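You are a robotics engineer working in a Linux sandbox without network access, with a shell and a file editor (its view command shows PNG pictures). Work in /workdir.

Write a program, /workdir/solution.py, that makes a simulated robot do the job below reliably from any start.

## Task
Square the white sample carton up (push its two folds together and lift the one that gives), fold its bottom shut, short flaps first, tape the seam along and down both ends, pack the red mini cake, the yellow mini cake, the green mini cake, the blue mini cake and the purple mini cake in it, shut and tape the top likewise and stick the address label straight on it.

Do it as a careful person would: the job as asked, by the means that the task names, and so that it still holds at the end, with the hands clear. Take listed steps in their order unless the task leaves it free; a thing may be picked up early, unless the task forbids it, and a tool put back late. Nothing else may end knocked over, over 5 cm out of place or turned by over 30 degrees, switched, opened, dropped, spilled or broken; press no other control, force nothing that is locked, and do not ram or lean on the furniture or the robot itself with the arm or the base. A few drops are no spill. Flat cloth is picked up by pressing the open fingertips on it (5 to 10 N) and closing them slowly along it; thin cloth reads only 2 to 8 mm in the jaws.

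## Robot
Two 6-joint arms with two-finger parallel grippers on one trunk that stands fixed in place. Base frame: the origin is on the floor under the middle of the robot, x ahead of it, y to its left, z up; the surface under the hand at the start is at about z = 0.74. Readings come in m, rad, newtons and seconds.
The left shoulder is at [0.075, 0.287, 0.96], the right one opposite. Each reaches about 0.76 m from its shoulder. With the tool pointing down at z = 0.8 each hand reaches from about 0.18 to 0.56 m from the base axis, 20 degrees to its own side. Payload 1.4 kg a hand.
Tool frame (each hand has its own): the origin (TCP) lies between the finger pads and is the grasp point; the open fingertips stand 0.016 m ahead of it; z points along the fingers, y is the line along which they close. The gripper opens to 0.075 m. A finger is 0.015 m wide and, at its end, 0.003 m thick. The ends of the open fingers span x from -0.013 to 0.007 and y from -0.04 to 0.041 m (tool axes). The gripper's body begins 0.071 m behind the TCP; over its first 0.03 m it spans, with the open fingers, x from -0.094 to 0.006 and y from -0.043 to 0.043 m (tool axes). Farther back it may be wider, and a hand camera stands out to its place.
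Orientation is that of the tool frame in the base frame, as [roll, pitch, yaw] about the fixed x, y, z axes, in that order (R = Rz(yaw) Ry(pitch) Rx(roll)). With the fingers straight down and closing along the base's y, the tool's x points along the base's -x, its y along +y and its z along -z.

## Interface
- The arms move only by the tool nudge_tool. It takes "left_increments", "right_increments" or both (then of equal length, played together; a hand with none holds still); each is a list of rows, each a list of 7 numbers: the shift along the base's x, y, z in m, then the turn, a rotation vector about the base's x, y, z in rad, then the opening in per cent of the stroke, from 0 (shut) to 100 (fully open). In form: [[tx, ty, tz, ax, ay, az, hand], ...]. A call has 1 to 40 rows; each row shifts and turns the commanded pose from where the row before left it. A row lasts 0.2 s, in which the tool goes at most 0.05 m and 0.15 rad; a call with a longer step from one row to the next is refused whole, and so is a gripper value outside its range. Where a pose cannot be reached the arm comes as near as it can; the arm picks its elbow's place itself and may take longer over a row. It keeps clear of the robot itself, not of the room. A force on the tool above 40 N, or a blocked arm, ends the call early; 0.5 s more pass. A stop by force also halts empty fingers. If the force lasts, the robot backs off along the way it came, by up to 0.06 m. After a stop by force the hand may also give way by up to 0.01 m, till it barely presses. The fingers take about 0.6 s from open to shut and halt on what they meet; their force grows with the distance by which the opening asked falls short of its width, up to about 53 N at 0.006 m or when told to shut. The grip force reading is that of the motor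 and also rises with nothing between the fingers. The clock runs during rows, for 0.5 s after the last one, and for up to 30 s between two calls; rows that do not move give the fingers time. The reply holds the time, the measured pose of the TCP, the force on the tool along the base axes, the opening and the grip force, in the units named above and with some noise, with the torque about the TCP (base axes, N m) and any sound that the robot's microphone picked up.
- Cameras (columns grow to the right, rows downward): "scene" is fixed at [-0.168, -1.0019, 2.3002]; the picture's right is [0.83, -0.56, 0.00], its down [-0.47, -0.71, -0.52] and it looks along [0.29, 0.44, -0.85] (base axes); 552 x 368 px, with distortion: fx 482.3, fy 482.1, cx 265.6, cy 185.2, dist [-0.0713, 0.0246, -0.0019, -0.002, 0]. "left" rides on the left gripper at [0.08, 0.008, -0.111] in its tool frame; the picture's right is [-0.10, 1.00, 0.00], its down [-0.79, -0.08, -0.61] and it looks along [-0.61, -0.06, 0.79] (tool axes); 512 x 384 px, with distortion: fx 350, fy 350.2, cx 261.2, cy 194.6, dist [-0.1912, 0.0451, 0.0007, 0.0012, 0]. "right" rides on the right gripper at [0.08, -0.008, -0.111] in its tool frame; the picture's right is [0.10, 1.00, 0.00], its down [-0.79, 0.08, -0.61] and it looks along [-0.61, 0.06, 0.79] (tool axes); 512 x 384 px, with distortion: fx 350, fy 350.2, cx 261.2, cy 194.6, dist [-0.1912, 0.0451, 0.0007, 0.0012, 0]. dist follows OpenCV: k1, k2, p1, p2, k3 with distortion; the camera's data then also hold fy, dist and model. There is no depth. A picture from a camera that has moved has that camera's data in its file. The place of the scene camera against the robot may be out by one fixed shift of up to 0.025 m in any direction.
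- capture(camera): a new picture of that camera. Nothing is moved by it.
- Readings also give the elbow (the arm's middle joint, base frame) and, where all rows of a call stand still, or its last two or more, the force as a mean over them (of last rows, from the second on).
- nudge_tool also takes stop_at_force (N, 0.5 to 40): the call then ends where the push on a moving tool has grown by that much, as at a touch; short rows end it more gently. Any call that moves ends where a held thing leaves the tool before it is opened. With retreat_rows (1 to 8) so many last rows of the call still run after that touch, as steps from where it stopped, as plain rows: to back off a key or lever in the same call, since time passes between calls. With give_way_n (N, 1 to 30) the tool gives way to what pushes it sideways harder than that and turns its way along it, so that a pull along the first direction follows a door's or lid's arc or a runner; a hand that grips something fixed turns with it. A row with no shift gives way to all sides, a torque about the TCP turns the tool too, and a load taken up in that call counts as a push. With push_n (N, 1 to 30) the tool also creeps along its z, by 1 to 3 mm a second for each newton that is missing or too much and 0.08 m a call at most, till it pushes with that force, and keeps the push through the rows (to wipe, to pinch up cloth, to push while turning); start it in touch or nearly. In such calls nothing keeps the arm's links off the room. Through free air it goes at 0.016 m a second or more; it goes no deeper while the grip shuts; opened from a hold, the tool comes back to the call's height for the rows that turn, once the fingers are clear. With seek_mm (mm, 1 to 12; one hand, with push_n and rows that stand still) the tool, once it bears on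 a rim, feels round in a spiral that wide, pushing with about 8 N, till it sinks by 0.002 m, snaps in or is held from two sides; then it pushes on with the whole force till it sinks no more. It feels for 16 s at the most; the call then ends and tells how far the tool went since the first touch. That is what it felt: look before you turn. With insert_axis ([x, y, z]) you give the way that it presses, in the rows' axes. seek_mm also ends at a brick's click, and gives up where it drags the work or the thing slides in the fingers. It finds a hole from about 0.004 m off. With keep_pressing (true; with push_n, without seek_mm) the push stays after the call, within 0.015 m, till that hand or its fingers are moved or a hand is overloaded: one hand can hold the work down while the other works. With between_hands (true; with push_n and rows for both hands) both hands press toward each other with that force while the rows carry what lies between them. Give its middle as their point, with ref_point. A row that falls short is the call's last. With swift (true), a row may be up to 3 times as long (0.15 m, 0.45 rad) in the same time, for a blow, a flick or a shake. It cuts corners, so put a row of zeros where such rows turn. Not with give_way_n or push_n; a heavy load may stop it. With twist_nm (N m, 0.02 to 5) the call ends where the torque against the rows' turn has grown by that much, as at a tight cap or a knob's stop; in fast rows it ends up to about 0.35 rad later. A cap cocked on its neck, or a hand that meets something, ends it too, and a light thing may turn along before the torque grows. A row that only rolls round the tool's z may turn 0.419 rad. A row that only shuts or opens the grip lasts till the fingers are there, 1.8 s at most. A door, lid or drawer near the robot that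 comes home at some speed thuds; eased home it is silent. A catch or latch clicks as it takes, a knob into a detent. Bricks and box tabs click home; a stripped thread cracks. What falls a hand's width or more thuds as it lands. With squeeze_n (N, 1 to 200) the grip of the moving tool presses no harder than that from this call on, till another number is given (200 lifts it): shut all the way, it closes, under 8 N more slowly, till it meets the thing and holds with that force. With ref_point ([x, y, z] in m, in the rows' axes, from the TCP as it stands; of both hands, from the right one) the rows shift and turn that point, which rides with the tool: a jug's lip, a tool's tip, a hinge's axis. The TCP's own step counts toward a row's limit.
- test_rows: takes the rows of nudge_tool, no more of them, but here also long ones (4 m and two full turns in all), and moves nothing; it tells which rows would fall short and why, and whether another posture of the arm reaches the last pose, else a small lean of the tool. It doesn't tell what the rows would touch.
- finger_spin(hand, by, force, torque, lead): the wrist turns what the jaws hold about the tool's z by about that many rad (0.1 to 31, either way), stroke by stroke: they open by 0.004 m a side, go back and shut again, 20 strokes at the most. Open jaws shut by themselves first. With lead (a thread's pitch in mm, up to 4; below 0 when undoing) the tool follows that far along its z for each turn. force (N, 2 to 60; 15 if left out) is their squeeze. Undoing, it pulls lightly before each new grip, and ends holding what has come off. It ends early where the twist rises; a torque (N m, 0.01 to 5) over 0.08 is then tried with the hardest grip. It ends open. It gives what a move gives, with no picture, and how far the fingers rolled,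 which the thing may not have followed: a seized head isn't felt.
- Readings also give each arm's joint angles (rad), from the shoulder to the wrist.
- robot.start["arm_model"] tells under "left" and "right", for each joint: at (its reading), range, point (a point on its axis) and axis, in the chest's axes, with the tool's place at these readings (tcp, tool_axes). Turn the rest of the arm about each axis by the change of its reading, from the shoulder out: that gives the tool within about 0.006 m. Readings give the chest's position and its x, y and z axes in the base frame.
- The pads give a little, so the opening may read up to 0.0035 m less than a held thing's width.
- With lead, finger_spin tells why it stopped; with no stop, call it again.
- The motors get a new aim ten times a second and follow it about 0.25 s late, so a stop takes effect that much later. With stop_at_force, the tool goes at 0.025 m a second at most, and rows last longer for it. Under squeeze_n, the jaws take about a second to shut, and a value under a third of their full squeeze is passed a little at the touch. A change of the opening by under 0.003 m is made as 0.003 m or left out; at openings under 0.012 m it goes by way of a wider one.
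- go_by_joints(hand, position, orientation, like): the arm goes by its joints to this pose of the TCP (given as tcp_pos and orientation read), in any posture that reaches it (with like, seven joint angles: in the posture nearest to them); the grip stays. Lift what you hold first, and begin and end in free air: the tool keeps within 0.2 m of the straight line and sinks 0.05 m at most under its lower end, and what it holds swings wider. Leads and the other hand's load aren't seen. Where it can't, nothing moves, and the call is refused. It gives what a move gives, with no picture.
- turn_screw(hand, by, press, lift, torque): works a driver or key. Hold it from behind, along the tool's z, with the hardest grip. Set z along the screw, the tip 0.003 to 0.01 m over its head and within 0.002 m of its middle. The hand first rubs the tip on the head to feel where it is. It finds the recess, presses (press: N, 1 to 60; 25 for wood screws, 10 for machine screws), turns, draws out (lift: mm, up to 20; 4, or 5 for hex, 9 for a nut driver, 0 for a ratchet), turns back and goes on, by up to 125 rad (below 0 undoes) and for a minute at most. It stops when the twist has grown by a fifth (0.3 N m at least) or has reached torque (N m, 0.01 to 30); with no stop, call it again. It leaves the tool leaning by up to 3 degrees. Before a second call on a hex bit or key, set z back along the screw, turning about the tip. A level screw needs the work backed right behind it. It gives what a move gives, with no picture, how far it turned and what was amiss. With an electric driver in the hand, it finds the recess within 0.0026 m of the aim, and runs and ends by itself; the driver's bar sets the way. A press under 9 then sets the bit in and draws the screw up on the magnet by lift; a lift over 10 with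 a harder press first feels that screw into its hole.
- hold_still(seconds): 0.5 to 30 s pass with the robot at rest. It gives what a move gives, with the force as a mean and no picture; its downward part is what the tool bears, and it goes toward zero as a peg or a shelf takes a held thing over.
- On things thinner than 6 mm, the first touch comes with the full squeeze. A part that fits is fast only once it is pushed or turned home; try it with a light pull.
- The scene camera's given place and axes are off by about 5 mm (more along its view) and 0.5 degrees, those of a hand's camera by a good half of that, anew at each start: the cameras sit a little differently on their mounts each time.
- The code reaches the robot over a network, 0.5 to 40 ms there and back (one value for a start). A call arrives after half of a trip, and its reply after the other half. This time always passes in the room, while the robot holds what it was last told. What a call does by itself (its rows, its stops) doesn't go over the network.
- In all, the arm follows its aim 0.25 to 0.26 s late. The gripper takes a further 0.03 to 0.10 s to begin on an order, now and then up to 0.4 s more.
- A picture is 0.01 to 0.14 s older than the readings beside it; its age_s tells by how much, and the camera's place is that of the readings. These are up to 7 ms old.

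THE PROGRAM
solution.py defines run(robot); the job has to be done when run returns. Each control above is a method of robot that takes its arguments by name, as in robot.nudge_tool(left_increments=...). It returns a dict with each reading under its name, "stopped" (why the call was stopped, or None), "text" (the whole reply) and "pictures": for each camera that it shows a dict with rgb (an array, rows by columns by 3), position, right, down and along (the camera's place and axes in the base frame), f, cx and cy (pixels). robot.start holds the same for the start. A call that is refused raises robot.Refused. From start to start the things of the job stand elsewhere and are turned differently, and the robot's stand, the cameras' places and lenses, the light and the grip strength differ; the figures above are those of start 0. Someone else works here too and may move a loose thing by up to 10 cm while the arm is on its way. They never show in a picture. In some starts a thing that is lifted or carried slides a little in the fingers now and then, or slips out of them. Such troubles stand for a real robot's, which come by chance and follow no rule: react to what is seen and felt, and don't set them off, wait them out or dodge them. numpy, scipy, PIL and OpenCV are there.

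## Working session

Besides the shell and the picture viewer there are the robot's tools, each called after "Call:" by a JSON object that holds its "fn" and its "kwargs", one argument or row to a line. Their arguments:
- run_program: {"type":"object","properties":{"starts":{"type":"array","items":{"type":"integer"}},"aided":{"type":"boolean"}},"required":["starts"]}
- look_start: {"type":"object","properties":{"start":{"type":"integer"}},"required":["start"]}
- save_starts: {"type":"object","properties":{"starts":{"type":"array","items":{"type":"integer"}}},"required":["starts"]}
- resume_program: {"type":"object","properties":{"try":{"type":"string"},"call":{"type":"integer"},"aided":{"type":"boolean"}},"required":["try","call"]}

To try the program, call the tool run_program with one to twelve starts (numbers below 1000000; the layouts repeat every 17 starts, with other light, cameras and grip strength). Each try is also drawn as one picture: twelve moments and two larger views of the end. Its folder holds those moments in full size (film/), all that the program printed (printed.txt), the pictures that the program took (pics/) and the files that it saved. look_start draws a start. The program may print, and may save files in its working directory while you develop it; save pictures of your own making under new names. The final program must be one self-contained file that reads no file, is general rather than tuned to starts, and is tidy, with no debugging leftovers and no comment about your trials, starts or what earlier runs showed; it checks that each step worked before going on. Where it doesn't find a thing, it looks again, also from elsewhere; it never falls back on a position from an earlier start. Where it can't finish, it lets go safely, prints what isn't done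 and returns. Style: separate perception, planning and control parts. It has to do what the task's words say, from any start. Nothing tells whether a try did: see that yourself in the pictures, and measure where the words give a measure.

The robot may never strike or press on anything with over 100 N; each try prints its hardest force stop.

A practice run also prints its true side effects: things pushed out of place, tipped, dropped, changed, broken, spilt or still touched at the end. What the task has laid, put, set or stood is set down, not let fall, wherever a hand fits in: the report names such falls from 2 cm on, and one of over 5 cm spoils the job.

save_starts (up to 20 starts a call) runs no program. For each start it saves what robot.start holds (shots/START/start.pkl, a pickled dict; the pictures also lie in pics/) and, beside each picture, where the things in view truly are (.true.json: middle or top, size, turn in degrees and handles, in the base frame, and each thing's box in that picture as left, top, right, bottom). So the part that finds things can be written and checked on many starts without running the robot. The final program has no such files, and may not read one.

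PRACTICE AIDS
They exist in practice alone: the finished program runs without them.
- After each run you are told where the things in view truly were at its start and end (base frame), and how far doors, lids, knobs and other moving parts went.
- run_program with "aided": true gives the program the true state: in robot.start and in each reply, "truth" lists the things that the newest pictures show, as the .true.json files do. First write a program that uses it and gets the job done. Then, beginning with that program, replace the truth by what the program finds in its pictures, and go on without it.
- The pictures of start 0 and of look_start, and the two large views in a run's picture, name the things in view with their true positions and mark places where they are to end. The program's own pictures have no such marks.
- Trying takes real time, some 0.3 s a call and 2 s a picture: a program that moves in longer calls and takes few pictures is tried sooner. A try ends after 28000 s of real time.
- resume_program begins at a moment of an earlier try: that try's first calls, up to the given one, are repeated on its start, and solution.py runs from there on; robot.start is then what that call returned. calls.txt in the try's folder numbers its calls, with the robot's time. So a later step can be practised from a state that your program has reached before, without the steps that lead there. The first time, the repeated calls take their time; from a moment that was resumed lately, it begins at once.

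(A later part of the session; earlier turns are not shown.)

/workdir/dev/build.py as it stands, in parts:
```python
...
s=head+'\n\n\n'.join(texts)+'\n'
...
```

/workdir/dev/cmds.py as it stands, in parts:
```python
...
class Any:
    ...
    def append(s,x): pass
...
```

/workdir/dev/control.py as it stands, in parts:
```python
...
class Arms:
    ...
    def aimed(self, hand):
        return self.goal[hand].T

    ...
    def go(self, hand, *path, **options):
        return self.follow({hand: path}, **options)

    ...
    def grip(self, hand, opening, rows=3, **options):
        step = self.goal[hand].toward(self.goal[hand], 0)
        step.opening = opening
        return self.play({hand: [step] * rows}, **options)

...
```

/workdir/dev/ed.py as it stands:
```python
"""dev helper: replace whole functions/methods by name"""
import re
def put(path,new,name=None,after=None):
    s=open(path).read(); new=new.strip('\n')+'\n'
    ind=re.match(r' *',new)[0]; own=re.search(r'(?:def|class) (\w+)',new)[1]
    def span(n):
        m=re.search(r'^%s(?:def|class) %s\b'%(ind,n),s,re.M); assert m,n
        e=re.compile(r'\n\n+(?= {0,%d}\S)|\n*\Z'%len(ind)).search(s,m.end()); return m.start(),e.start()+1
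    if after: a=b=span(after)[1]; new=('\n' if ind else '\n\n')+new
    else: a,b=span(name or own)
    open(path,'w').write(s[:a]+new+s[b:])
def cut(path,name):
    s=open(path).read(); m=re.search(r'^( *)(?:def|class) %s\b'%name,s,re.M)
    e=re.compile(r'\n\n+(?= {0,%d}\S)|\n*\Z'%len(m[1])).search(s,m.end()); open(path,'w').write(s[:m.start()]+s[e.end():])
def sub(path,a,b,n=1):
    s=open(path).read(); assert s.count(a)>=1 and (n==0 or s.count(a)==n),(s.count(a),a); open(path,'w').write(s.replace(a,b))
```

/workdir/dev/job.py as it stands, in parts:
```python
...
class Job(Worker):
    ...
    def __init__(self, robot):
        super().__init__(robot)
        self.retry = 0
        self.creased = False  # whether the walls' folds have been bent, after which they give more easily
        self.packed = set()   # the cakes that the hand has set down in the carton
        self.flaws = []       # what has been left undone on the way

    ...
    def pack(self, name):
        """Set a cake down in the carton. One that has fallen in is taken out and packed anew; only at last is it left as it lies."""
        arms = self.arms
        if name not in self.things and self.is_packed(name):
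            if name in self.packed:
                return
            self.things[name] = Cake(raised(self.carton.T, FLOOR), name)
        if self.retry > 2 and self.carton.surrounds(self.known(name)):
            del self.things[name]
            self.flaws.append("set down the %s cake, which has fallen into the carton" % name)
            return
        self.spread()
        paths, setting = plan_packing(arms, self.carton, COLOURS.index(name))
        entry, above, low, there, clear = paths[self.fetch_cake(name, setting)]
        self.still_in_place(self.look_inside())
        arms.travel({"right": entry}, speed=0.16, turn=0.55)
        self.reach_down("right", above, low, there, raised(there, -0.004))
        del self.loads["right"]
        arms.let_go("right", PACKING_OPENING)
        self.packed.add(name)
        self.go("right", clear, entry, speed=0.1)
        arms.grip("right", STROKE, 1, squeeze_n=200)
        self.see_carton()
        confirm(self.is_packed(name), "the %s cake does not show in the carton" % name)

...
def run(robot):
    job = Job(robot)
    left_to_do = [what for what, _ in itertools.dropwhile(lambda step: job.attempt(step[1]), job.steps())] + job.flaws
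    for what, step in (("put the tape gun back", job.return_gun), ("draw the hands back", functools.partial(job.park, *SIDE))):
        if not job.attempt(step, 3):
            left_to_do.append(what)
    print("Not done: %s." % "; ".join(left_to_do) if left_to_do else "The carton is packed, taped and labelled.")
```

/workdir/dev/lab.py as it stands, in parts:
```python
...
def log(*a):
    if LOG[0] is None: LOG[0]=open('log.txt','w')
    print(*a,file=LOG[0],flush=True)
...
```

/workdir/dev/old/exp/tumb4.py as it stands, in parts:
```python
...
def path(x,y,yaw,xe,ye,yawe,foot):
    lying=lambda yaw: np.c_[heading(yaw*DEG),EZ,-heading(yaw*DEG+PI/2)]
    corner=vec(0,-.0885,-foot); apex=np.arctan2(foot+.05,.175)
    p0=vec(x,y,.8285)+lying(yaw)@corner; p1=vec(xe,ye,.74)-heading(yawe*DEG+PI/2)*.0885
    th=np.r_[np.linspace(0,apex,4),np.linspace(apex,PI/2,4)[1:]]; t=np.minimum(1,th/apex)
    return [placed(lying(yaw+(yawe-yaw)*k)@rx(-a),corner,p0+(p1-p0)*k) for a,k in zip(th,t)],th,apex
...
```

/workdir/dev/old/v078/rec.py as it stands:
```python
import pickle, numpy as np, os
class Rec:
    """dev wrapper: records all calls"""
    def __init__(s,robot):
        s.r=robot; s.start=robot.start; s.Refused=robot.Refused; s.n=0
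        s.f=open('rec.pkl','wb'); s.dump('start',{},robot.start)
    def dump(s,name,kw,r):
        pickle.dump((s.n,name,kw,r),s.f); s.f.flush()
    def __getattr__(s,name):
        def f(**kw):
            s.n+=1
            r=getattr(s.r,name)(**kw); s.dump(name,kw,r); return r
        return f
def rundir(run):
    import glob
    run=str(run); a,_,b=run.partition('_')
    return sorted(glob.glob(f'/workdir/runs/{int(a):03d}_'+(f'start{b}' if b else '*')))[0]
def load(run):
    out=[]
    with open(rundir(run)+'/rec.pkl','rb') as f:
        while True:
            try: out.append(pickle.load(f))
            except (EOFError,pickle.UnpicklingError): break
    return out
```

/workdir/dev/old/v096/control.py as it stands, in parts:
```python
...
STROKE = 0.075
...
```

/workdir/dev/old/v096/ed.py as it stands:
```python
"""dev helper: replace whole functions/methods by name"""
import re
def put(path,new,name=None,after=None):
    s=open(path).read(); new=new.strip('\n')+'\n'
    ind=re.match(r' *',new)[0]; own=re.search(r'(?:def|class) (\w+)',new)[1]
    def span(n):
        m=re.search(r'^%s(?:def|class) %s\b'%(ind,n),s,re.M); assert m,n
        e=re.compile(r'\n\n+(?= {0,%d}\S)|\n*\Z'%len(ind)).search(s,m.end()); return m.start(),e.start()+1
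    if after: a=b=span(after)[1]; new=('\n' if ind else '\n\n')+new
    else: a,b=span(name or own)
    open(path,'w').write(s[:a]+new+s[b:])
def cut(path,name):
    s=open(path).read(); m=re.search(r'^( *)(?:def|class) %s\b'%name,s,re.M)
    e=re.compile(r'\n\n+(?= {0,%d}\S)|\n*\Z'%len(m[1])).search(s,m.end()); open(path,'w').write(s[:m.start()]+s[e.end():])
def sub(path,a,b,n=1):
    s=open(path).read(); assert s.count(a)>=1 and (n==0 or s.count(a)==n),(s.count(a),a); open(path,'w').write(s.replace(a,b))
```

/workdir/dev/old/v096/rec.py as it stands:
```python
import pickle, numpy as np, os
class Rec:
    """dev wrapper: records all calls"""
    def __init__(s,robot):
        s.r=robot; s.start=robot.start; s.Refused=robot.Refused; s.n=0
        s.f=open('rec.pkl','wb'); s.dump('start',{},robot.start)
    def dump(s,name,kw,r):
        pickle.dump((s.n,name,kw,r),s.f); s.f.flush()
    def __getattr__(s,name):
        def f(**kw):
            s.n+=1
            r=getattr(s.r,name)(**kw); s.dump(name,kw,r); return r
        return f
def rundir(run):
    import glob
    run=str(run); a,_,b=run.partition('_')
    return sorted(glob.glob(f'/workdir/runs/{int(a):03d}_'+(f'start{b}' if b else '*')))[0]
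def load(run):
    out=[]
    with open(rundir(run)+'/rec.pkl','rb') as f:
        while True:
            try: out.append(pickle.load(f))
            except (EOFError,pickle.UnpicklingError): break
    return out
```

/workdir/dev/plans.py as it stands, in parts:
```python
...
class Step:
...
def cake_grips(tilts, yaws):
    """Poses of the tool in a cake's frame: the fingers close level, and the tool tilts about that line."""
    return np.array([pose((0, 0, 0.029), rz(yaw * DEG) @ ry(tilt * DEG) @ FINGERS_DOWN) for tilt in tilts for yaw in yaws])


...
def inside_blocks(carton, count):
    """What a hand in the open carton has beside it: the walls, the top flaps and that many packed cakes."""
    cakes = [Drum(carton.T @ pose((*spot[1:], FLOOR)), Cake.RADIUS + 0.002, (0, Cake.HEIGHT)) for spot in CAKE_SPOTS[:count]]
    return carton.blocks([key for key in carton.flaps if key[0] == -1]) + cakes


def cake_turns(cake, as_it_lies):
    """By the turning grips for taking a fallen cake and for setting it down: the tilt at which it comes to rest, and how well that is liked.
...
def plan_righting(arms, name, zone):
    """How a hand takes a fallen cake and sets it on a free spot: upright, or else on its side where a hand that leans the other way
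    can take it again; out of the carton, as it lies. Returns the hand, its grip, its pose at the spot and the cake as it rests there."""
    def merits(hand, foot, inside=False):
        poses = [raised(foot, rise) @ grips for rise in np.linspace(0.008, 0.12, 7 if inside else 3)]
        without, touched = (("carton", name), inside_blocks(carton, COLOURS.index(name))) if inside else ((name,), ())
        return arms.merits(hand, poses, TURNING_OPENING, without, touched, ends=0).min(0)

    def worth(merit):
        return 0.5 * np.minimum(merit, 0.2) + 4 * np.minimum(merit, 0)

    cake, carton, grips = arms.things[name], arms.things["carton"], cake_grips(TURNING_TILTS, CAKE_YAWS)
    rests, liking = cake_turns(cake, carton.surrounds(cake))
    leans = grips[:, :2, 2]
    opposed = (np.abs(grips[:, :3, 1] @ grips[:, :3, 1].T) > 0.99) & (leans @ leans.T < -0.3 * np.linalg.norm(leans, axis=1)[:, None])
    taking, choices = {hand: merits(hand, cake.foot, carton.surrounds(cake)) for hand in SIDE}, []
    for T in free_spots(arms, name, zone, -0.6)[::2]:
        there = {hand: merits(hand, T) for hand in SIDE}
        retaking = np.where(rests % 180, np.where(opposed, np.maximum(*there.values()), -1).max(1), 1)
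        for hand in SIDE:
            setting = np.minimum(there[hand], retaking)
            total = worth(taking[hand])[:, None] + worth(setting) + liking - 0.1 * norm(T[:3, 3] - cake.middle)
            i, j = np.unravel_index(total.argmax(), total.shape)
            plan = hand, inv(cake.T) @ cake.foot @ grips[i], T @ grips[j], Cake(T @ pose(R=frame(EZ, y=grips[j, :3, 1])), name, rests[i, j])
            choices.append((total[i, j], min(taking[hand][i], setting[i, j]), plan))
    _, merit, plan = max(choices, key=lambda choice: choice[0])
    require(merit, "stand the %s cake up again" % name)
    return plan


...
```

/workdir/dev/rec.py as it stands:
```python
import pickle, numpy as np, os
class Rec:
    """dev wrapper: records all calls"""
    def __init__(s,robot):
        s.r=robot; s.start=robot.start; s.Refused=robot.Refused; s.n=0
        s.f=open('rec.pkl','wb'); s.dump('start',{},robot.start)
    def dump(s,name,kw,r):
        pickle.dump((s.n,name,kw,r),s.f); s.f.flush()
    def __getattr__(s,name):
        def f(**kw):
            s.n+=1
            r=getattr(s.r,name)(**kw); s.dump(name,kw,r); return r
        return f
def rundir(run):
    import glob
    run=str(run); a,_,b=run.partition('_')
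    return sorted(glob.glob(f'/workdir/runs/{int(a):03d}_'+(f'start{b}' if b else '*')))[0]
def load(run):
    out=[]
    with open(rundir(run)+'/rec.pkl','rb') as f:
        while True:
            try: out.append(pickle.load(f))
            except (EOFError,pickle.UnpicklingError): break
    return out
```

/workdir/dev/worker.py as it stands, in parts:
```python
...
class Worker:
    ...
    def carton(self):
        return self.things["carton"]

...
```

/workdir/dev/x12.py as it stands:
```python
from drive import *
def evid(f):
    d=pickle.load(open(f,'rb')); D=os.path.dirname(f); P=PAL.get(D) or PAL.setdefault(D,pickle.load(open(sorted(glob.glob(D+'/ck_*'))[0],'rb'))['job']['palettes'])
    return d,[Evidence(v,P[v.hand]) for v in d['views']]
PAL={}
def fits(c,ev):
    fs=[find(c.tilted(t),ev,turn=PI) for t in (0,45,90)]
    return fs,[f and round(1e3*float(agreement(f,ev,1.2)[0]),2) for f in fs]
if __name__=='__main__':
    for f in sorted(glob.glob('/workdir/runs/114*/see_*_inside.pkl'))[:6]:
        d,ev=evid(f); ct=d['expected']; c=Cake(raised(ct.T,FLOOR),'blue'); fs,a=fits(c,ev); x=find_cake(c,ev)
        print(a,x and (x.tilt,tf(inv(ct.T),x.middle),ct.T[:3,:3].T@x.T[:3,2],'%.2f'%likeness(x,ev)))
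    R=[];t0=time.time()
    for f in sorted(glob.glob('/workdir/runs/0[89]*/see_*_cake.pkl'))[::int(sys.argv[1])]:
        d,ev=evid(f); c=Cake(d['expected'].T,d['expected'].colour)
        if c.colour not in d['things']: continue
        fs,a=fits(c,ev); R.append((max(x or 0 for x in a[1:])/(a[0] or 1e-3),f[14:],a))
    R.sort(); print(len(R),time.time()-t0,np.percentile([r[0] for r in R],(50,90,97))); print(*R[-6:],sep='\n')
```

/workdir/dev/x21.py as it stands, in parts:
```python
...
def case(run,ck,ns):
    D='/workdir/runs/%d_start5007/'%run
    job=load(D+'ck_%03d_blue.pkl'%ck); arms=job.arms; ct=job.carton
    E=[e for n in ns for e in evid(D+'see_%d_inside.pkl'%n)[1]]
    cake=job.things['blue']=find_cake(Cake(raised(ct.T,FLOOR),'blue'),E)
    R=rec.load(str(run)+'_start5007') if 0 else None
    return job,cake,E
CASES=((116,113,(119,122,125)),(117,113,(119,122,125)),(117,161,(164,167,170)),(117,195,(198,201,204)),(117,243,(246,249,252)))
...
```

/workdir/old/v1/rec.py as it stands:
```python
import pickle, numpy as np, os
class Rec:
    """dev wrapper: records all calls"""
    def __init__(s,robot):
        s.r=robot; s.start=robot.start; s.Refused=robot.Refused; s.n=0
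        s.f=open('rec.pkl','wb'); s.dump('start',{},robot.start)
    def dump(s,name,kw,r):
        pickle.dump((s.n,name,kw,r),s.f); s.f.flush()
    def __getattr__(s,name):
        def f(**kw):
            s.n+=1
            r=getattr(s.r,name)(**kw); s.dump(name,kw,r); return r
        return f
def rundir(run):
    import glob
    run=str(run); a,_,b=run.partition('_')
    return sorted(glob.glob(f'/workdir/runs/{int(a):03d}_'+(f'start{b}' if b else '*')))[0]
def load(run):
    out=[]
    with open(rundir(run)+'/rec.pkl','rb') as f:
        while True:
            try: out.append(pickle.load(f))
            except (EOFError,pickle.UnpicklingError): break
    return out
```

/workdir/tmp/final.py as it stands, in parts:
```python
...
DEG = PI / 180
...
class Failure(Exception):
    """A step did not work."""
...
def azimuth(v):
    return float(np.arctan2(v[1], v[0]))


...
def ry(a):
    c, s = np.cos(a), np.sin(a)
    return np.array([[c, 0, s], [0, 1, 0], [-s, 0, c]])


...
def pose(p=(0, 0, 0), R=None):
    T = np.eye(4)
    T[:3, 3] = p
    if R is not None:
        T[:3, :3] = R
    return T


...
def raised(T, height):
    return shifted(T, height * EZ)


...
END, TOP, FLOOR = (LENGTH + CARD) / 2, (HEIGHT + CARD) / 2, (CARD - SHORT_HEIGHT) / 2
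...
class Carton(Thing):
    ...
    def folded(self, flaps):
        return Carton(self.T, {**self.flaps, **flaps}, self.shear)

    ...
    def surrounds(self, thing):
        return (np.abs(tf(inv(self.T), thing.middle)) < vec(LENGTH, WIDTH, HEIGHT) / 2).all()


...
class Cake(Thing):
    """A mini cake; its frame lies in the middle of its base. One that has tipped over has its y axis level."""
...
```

```bash
cd /workdir/dev; cat > x24.py <<'E'
from x21 import *
np.set_printoptions(precision=2)
for run,ck,ns in CASES:
    job,cake,E=case(run,ck,ns); arms=job.arms; ct=job.carton; grips=cake_grips(TURNING_TILTS,CAKE_YAWS)
    print(run,ck,cake.tilt,tf(inv(ct.T),cake.middle),'foot yaw',round(azimuth((inv(ct.T)@cake.foot)[:3,0])/DEG))
    for op in (.07,.066):
        m=arms.merits('right',[raised(cake.foot,r)@grips for r in np.linspace(.008,.12,7)],op,('carton','blue'),inside_blocks(ct,3),ends=0).min(0).reshape(len(TURNING_TILTS),-1)
        print('  ',op,[(15*k,TURNING_TILTS[m[:,k].argmax()],round(float(m[:,k].max()),2)) for k in range(24) if m[:,k].max()>-.05])
E
./py x24.py
```

```text
116 113 -135.0 [-0.01 -0.06 -0.02] foot yaw 105
   0.07 [(30, 20, 0.01)]
   0.066 [(30, 20, 0.03)]
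117 113 -180.0 [-0.01 -0.05 -0.03] foot yaw 0
   0.07 [(45, 10, -0.03), (120, 10, -0.03), (135, 20, 0.02)]
   0.066 [(45, 10, -0.03), (120, 10, -0.03), (135, 10, 0.04)]
117 161 -180.0 [-0.01 -0.05 -0.03] foot yaw 0
   0.07 [(45, 10, -0.04), (120, 10, -0.04), (135, 10, 0.05)]
   0.066 [(45, 10, -0.04), (120, 10, -0.04), (135, 10, 0.08)]
117 195 -180.0 [-0.   -0.05 -0.03] foot yaw 0
   0.07 [(45, 10, 0.01), (120, 10, 0.02)]
   0.066 [(45, 10, 0.01), (120, 10, 0.02)]
117 243 -180.0 [-0.01 -0.06 -0.03] foot yaw 0
   0.07 []
   0.066 []
```

```bash
cd /workdir/dev; sed -n 130,190p things.py; sed -i 's/for op in (.07,.066):/for op,give in ((.066,15),(.066,30)):\n        c2=copy.deepcopy(ct); c2.flaps.update({k:ct.flaps[k]-give*DEG for k in LONG_FLAPS})/; s/inside_blocks(ct,3)/inside_blocks(c2,3)/' x24.py; ./py x24.py
```

```text
    def __init__(self, T, flaps=None, shear=0.0):
        super().__init__(T)
        self.shear = shear
        self.flaps = dict(flaps or {(end, axis, side): 0.0 for end in (1, -1) for axis in (0, 1) for side in (1, -1)})

    def folded(self, flaps):
        return Carton(self.T, {**self.flaps, **flaps}, self.shear)

    def closed(self, angle=PI / 2):
        """The carton with level short flaps and the long ones at the angle."""
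        return self.folded({key: angle if key in LONG_FLAPS else PI / 2 for key in LONG_FLAPS + SHORT_FLAPS})

    def sheared(self, shear, from_above=False):
        """The carton with another shear. A lying one keeps its lower wall in place or, as seen from above, its upper one."""
        if not self.lies:
            return Carton(self.T, self.flaps, shear)
        place, yaw = footing(self)
        return lying_carton(place + from_above * WIDTH * (np.sin(self.shear) - np.sin(shear)) * heading(yaw)[:2], yaw, shear, self.flaps)

    @property
    def lies(self):
        return abs(self.T[2, 2]) < 0.5

    @property
    def shut(self):
        return min(self.flaps[key] for key in LONG_FLAPS) > 75 * DEG

    @property
    def gapes(self):
        """Whether the opening is square and the long flaps lean well away from it."""
        return max(self.flaps[key] for key in LONG_FLAPS) < -12 * DEG and abs(self.shear) < 5 * DEG

    @property
    def gap(self):
        """Where the free edges of the long flaps stand, across the seam."""
        return [key[2] * (WIDTH / 2 - FLAP * np.sin(self.flaps[key])) for key in LONG_FLAPS]

    @property
    def traps_short_flaps(self):
        return min(self.flaps[key] for key in SHORT_FLAPS) > 68 * DEG and self.flaps[FAR_FLAP] > 28 * DEG

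    def other_end(self):
        """The same carton with its frame turned to the other end."""
        flaps = {(-end, axis, -side if axis else side): angle for (end, axis, side), angle in self.flaps.items()}
        return Carton(self.T @ pose(R=rx(PI)), flaps, -self.shear)

    def hinge(self, end, axis, side):
        """Frame on a flap's crease: x outward, z along the wall toward the flap."""
        skew = rz(-self.shear)
        if axis:
            middle, outward = skew[:, 1] * WIDTH / 2 * side + end * HEIGHT / 2 * EZ, side * EY
        else:
            middle, outward = EX * LENGTH / 2 * side + end * SHORT_HEIGHT / 2 * EZ, side * skew[:, 0]
        return self.T @ pose(middle, frame(end * EZ, x=outward))

    def flap(self, key, angle=None):
        """The crease's frame, turned inward with its flap."""
        return self.hinge(*key) @ pose(R=ry(-(self.flaps[key] if angle is None else angle)))

    def blocks(self, without=(), without_walls=(), trim=0.0):
116 113 -135.0 [-0.01 -0.06 -0.02] foot yaw 105
   0.066 [(0, 10, 0.16), (15, 10, 0.21), (30, 20, 0.03), (300, 10, 0.01), (315, 10, 0.17), (330, 10, 0.11), (345, 10, 0.1)]
   0.066 [(0, 10, 0.16), (15, 10, 0.21), (30, 20, 0.03), (300, 10, 0.01), (315, 10, 0.18), (330, 10, 0.12), (345, 10, 0.1)]
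117 113 -180.0 [-0.01 -0.05 -0.03] foot yaw 0
   0.066 [(45, 10, 0.04), (60, 10, 0.17), (75, 10, 0.13), (90, 10, 0.12), (105, 10, 0.18), (120, 10, 0.24), (135, 20, 0.06)]
   0.066 [(45, 10, 0.04), (60, 10, 0.17), (75, 10, 0.15), (90, 10, 0.12), (105, 10, 0.18), (120, 10, 0.24), (135, 20, 0.06)]
117 161 -180.0 [-0.01 -0.05 -0.03] foot yaw 0
   0.066 [(45, 10, 0.08), (60, 10, 0.16), (75, 10, 0.1), (90, 10, 0.07), (105, 10, 0.12), (120, 10, 0.21), (135, 10, 0.08)]
   0.066 [(45, 10, 0.08), (60, 10, 0.16), (75, 10, 0.1), (90, 10, 0.07), (105, 10, 0.12), (120, 10, 0.21), (135, 10, 0.08)]
117 195 -180.0 [-0.   -0.05 -0.03] foot yaw 0
   0.066 [(45, 10, 0.09), (60, 10, 0.18), (75, 10, 0.16), (90, 10, 0.16), (105, 10, 0.19), (120, 10, 0.23), (135, 0, 0.02)]
   0.066 [(45, 10, 0.09), (60, 10, 0.18), (75, 10, 0.18), (90, 10, 0.16), (105, 10, 0.19), (120, 10, 0.23), (135, 0, 0.02)]
117 243 -180.0 [-0.01 -0.06 -0.03] foot yaw 0
   0.066 [(45, 10, 0.01), (60, 10, 0.17), (75, 10, 0.1), (90, 10, 0.08), (105, 10, -0.02)]
   0.066 [(45, 10, 0.01), (60, 10, 0.17), (75, 10, 0.1), (90, 10, 0.08), (105, 0, 0.05)]
```

```bash
cd /workdir/dev; cat > /tmp/e9.py <<'E'
import sys; sys.path.insert(0,'/workdir/dev')
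from ed import *
sub('/workdir/dev/plans.py','inside_blocks(carton, COLOURS.index(name))','inside_blocks(yielding, COLOURS.index(name))')
sub('/workdir/dev/plans.py','''    rests, liking = cake_turns(cake, carton.surrounds(cake))
''','''    yielding = carton.folded({key: carton.flaps[key] - 15 * DEG for key in LONG_FLAPS})  # the hand may brush them further outward
    rests, liking = cake_turns(cake, carton.surrounds(cake))
''')
E
./py /tmp/e9.py; ./py x21.py 2>&1 | cut -c1-200 | sed 's/true.*//'
```

```text
116 113 cake -135.0 [-0.008 -0.056 -0.018] [ 0.183 -0.683 -0.707] 
    right z [ 0.045 -0.168 -0.985] y [-0.966 -0.259 -0.   ] x [ 0.255 -0.951  0.174] rests -180.0 [ 0.37  -0.425  0.76 ]
     0.008 -0.20 [([-0.0, -0.1, 0.09], -11, -12)]
     0.06 0.36 []
     0.12 0.24 []
117 113 cake -180.0 [-0.006 -0.054 -0.025] [-0.  0. -1.] 
    right z [ 0.087 -0.15  -0.985] y [-0.866 -0.5    0.   ] x [ 0.492 -0.853  0.174] rests -180.0 [ 0.37  -0.425  0.76 ]
     0.008 -0.03 [([-0.0, -0.1, 0.09], -11, -4)]
     0.06 0.22 []
     0.12 0.29 []
117 161 cake -180.0 [-0.008 -0.052 -0.025] [-0. -0. -1.] 
    right z [ 0.087 -0.15  -0.985] y [-0.866 -0.5    0.   ] x [ 0.492 -0.853  0.174] rests -180.0 [ 0.395 -0.425  0.76 ]
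     0.008 -0.04 [([0.0, -0.1, 0.09], -11, -4)]
     0.06 0.26 []
     0.12 0.27 []
117 195 cake -180.0 [-0.003 -0.049 -0.025] [-0. -0. -1.] 
    right z [ 0.087 -0.15  -0.985] y [-0.866 -0.5    0.   ] x [ 0.492 -0.853  0.174] rests -180.0 [ 0.37 -0.45  0.76]
     0.008 0.02 [([-0.0, -0.1, 0.09], -11, -2)]
     0.06 0.25 []
     0.12 0.28 []
117 243 cake -180.0 [-0.008 -0.056 -0.025] [-0.  0. -1.] 
    right z [-0.087 -0.15  -0.985] y [-0.866  0.5   -0.   ] x [-0.492 -0.853  0.174] rests -180.0 [ 0.37  -0.425  0.76 ]
     0.008 -0.20 [([0.0, -0.1, 0.09], -11, -13)]
     0.06 0.19 []
     0.12 0.17 []
```

Call:
{"fn": "resume_program", "kwargs": {
  "try": "111_start5007",
  "call": 455,
  "aided": true
}}

```text
start 5007: the program ran to its end; ended at 1038 s after 116 calls; force stops 0; side effects: so navy was dropped, not set down; mini cake was let fall 16 cm into its place; picture: runs/118_start5007/film.png
truly, at the start (base frame, m): white sample carton middle [0.408, -0.235, 0.742], turned -82.0 degrees; mini cake middle [0.455, 0.237, 0.76], turned 4.0 degrees; white sample carton inside top [0.364, -0.242, 0.828], turned -82.0 degrees; mini cake middle [0.386, 0.041, 0.76], turned -41.0 degrees; mini cake middle [0.357, -0.054, 0.76], turned -102.0 degrees; mini cake middle [0.361, 0.155, 0.76], turned -80.0 degrees; mini cake middle [0.557, -0.014, 0.76], turned 79.0 degrees; address label middle [0.567, 0.132, 0.815], turned -62.0 degrees; white sample carton left bottom flap middle [0.315, -0.213, 0.749], turned to 0.0 degrees (shut 90.0, open 0.0); white sample carton left wall middle [0.404, -0.201, 0.749], turned to 2.0 degrees (shut 90.0, open 0.0); white sample carton front bottom flap middle [0.315, -0.248, 0.742], turned to 0.0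 degrees (shut 90.0, open 0.0); white sample carton left top flap middle [0.493, -0.188, 0.749], turned to 0.0 degrees (shut 90.0, open 0.0); white sample carton front top flap middle [0.501, -0.222, 0.742], turned to 0.0 degrees (shut 90.0, open 0.0); white sample carton back bottom flap middle [0.339, -0.417, 0.752], turned to 0.0 degrees (shut 90.0, open 0.0); white sample carton back wall middle [0.432, -0.404, 0.752], turned to 178.0 degrees (shut 90.0, open 0.0); white sample carton right bottom flap middle [0.348, -0.451, 0.745], turned to -0.0 degrees (shut 90.0, open 0.0)
truly, at the end (base frame, m): white sample carton middle [0.513, -0.165, 0.792], turned -58.0 degrees; mini cake middle [0.437, -0.12, 0.767], turned 14.0 degrees; white sample carton inside top [0.439, -0.211, 0.748], turned -58.0 degrees; mini cake middle [0.364, -0.164, 0.767], turned 159.0 degrees; mini cake middle [0.467, -0.179, 0.765], turned -148.0 degrees; mini cake middle [0.395, -0.216, 0.766], turned 105.0 degrees; mini cake middle [0.557, -0.014, 0.76], turned 79.0 degrees; address label middle [0.567, 0.132, 0.815], turned -62.0 degrees; white sample carton left top flap middle [0.375, -0.107, 0.882], turned to -0.4 degrees (shut 90.0, open 0.0); white sample carton right top flap middle [0.504, -0.314, 0.882], turned to -0.0 degrees (shut 90.0, open 0.0); white sample carton back top flap middle [0.348, -0.268, 0.881], turned to -28.1 degrees (shut 90.0, open 0.0); white sample carton left wall middle [0.375, -0.107, 0.792], turned to 90.0 degrees (shut 90.0, open 0.0); white sample carton front top flap middle [0.53, -0.154, 0.881], turned to -27.9 degrees (shut 90.0, open 0.0); white sample carton back wall middle [0.366, -0.257, 0.792], turned to 90.0 degrees (shut 90.0,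 open 0.0); white sample carton right wall middle [0.504, -0.314, 0.792], turned to 90.0 degrees (shut 90.0, open 0.0); white sample carton left bottom flap middle [0.398, -0.144, 0.746], turned to 89.9 degrees (shut 90.0, open 0.0)
truly, parts that move: white sample carton left bottom flap turns from 90 (shut) to 0 (open) degrees: 0 at the start, 0 to 89.9 on the way, 89.9 at the end; white sample carton left wall turns from 90 (shut) to 0 (open) degrees: 2 at the start, 2 to 90 on the way, 90 at the end; white sample carton front bottom flap turns from 90 (shut) to 0 (open) degrees: 0 at the start, 0 to 90.2 on the way, 90.1 at the end; white sample carton left top flap turns from 90 (shut) to 0 (open) degrees: 0 at the start, -0.4 to 0 on the way, -0.4 at the end; white sample carton front top flap turns from 90 (shut) to 0 (open) degrees: 0 at the start, -27.9 to 0 on the way, -27.9 at the end; white sample carton back bottom flap turns from 90 (shut) to 0 (open) degrees: 0 at the start, 0 to 90.2 on the way, 90.1 at the end; white sample carton back wall turns from 90 (shut) to 0 (open) degrees: 178 at the start, 90 to 178 on the way, 90 at the end; white sample carton right bottom flap turns from 90 (shut) to 0 (open) degrees: -0 at the start, -0 to 89.9 on the way, 89.9 at the end
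True []
```

```bash
cd /workdir; cat runs/118_start5007/log.txt | cut -c1-260 | head -120
```

```text
TEXT 0 heard: thud
TEXT 0 stopped in row 24 (right hand): the held thing left the tool; the commanded pose is now the measured one
HEARD 0 thud
RECOVER 100
SEE 113 recover at [ 0.443 -0.211  0.792] yaw -57.1 z[0. 0. 1.] shear -1.3 LRNF 2 4 -27 -27 / 90 90 90 90 off -0 0 -0.4 like 0.88 ERR -2 -0 0.5 z0 sh-1.3 fl 2 4 1 1
INSIDE 116 (-0.028, -0.04) fit 0.35
INSIDE 119 (-0.02, -0.07) fit 0.34
INSIDE 122 (0.05, 0) fit 0.26
INSIDE 125 (0, 0.07) fit 0.35
LIFT 138 right blue width 0.0570
PUT 139 right [ 0.37  -0.425  0.76 ] -180.0
THING 149 blue off 2 10 0.0 like 0.90 ERR -3 -1 -0.0
  TILT -180.0 true 180 at [ 0.372 -0.415  0.76 ] err [-3.  -0.6  0. ]
LIFT 158 right blue width 0.0540
PUT 159 right [ 0.395 -0.5    0.767] -90.0
THING 168 blue off 9 4 0.0 like 0.61 ERR -1 -2 -100.8
  TILT -90.0 true 90 at [ 0.404 -0.496  0.767] err [-1.393 -1.636  0.5  ]
LIFT 180 right blue width 0.0540
PUT 181 right [ 0.395 -0.5    0.76 ] 0.0
THING 191 blue off -10 2 0.0 like 0.94 ERR -2 0 0.0
  TILT 0 true 0 at [ 0.385 -0.498  0.76 ] err [-2.2  0.4  0. ]
LIFT 196 right blue width 0.0533
INSIDE 200 () fit 0.23
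SEE 213 pack at [ 0.438 -0.213  0.792] yaw -57.1 z[0. 0. 1.] shear 0.0 LRNF 2 2 -29 -27 / 90 90 90 90 off -5 -2 -0.0 like 0.88 ERR -1 -2 1.0 z0 sh0.0 fl 2 2 -1 1
INSIDE 216 () fit 0.34
CAKES [([-0.079, 0.05, -0.025], 0), ([-0.081, -0.036, -0.025], 0), ([-0.013, 0.043, -0.027], 5), ([-0.021, -0.038, -0.026], 6), ([-0.102, 0.208, -0.032], 0)] []
```

View /workdir/runs/118_start5007/film.png

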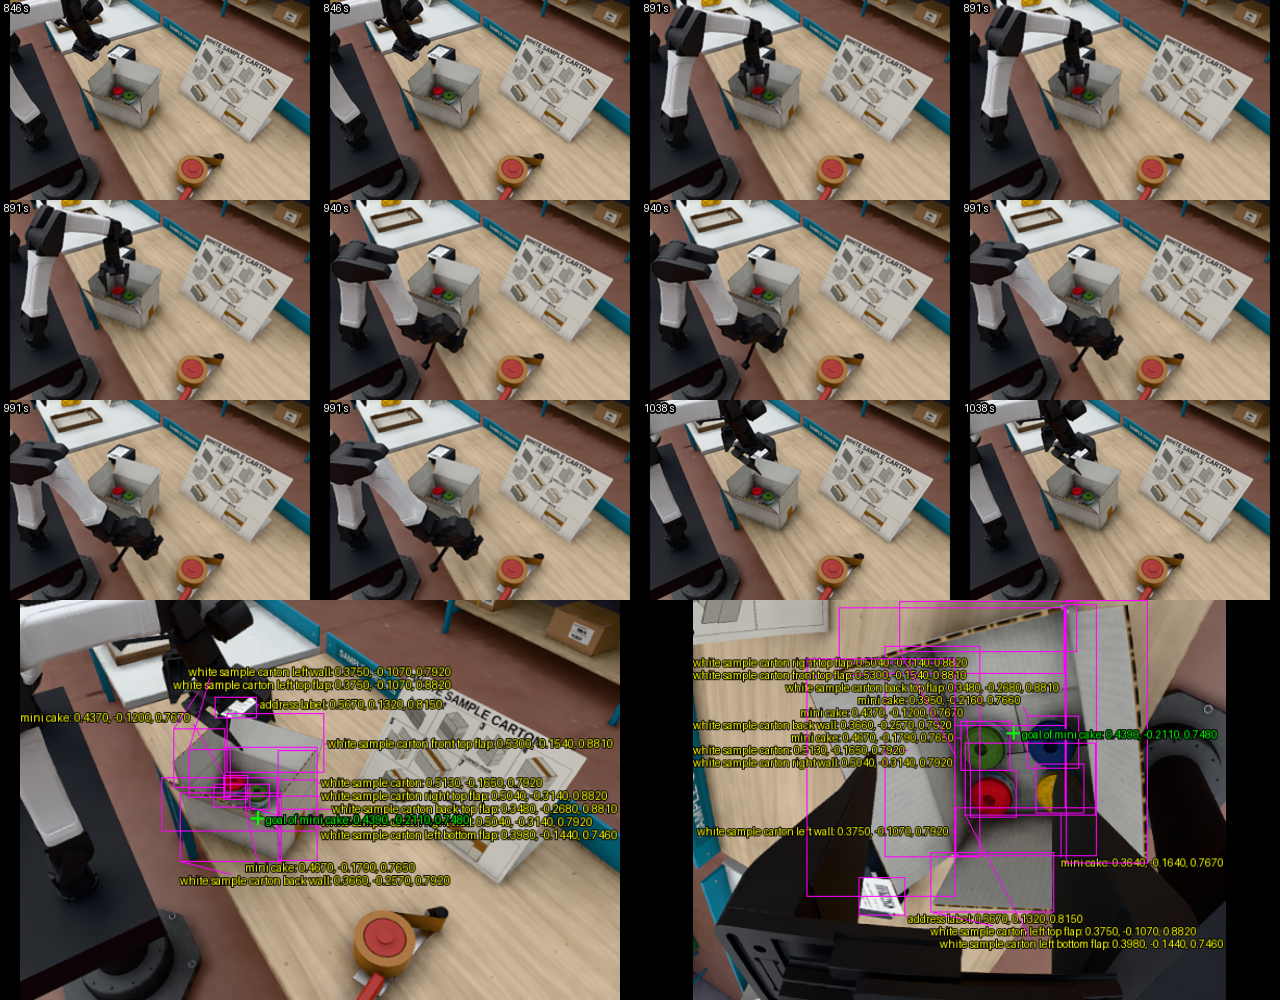

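```bash
cd /workdir; ls runs/111_start5007/pics | wc -l; grep -c capture runs/111_start5007/calls.txt; awk '/capture/{k++; if($1>380&&$1<470) printf "%s:%d ",$1,k}' runs/111_start5007/calls.txt; echo; ls runs/111_start5007/pics | grep png | sed -n 60,100p | tr '\n' ' '; cat dev/sheet.py
```

```text
218
106
387:60 388:61 392:62 401:63 413:64 414:65 418:66 426:67 440:68 441:69 445:70 454:71 469:72 
404_right.png 408_right.png 417_right.png 431_left.png 432_right.png 437_right.png 446_right.png 458_left.png 459_right.png 464_right.png 472_right.png 487_left.png 488_right.png 492_right.png 501_right.png 517_left.png 518_right.png 521_right.png 525_right.png 532_right.png 547_left.png 548_right.png 565_left.png 566_right.png 583_left.png 584_right.png 615_left.png 616_right.png 634_left.png 635_right.png 638_right.png 641_right.png 646_right.png 649_right.png 653_left.png 702_left.png 703_right.png 707_right.png 710_left.png 711_right.png 715_left.png """sheet.py DIR out cols scale name...: contact sheet of pictures"""
import sys,cv2,numpy as np,glob,os
d,out,cols,sc=sys.argv[1],sys.argv[2],int(sys.argv[3]),float(sys.argv[4])
fs=[f for n in sys.argv[5:] for f in sorted(glob.glob('/workdir/runs/%s/%s*.png'%(d,n if '/' in n else 'pics/'+n)))]
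W,H=int(512*sc),int(384*sc); ims=[]
for f in fs:
    im=cv2.resize(cv2.imread(f),(W,H),interpolation=cv2.INTER_AREA); cv2.putText(im,os.path.basename(f)[:-4],(3,14),0,.5,(255,0,255),1); ims.append(im)
ims+=[np.zeros((H,W,3),np.uint8)]*(-len(ims)%cols)
cv2.imwrite('/workdir/tmp/'+out,np.vstack([np.hstack(ims[k:k+cols]) for k in range(0,len(ims),cols)]))
```

```bash
cd /workdir/dev; ls ../runs/111_start5007/pics | grep png | sed -n 52,60p | tr '\n' ' '; ./py sheet.py 111_start5007 s2.png 3 0.8 389_right 417_right 446_right 472_right 464_right 501_right
```

```text
356_right.png 364_left.png 365_right.png 377_left.png 378_right.png 390_left.png 391_right.png 403_left.png 404_right.png 
```

View /workdir/tmp/s2.png

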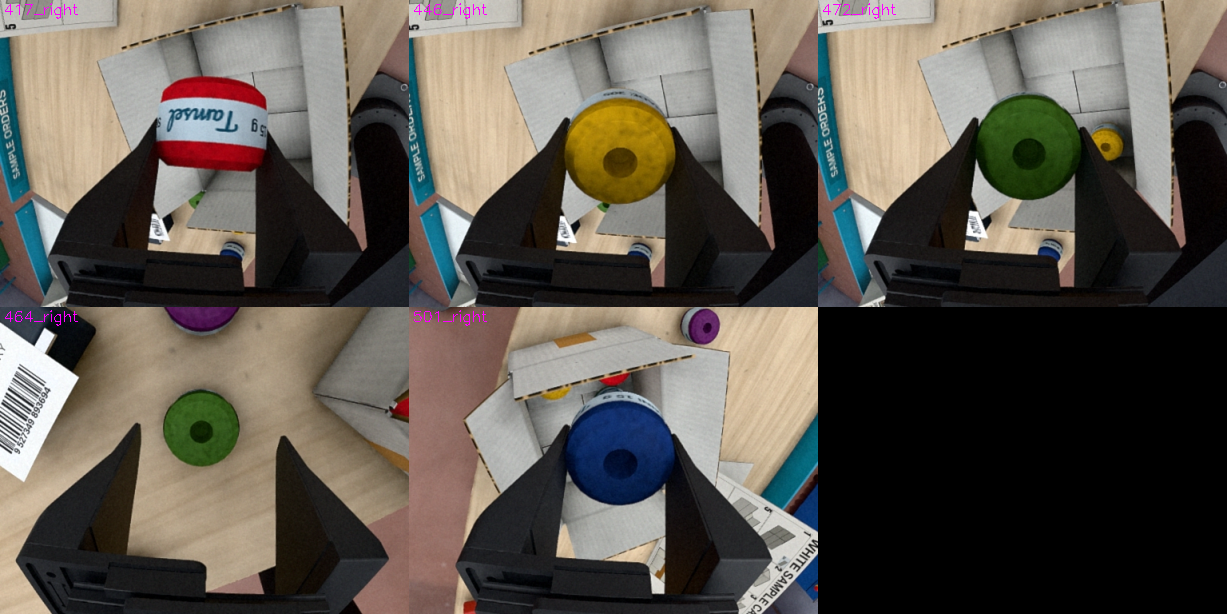

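```bash
cd /workdir/dev; cat > /tmp/e10.py <<'E'
import sys; sys.path.insert(0,'/workdir/dev')
from ed import *
J='/workdir/dev/job.py'
sub(J,'''            self.things[name] = Cake(raised(self.carton.T, FLOOR), name)
''','''            self.things[name] = Cake(raised(self.carton.T, FLOOR), name)
            self.flaws.add("pack the %s cake without letting it fall" % name)
''')
sub(J,'''self.flaws.append("set down the %s cake, which has fallen into the carton" % name)''','''self.flaws.add("stand the fallen %s cake on its spot" % name)''')
sub(J,'''self.flaws = []       #''','''self.flaws = set()    #''')
sub(J,'''+ job.flaws''','''+ sorted(job.flaws)''')
E
./py /tmp/e10.py; grep -n "def let_go" -A14 control.py; grep -n "def take" -A8 control.py mover.py; grep -n "def grip" -A6 control.py; cat > fall2.py <<'E'
from fall import *
import drive
class DropJob(FallJob):
    lifts=0
    def lift_cake(s,hand,name,grip,height):
        super().lift_cake(hand,name,grip,height); a=s.arms
        if height>.1: return
        s.lifts+=1
        if s.lifts in (1,4,8):
            T=a.aimed(hand)
            if s.lifts>1:
                C=[raised(T,.02)@pose(R=ry(x*DEG)) for x in (70,-70,55,-55,40,-40)]; m=a.merits(hand,C)
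                if (m>.05).any(): a.go(hand,C[int(np.argmax(m>.05))])
            log('FORCED DROP',a.robot.n,hand,name); a.grip(hand,STROKE,4); a.grip(hand,0,6)
            raise Failure('forced drop')
def run(robot):
    drive.DevJob=DropJob; drive.run(robot,None,'purple',8)
E
printf "import sys\nsys.path.insert(0,'/workdir/dev')\nimport fall2\ndef run(robot): fall2.run(robot)\n" > ../solution.py; ./py build.py /workdir/tmp/cand.py
```

```text
mover.py:97:    def take(self, hand, spheres, mass=0.0, centre=(0, 0, 0)):
mover.py-98-        """From now on the hand carries these spheres and this mass, given in the tool frame."""
mover.py-99-        self.held[hand], self.model[hand].load = spheres, (mass, np.asarray(centre, float))
mover.py-100-
mover.py-101-    def let_go(self, hand, opening):
mover.py-102-        """Open the hand where it is, with no push left in the arm that would throw it down."""
mover.py-103-        self.take(hand, NOTHING)
mover.py-104-        self.play({hand: [Step(raised(self.where(hand), 0.002), opening=opening)] * 3})
159:    def grip(self, hand, opening, rows=3, **options):
160-        step = self.goal[hand].toward(self.goal[hand], 0)
161-        step.opening = opening
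162-        return self.play({hand: [step] * rows}, **options)
163-
164-    def rest(self, seconds=0.5):
165-        self.reading = self.robot.hold_still(seconds=seconds)
unused: []
twice: set() lines 3171 longest 161
```

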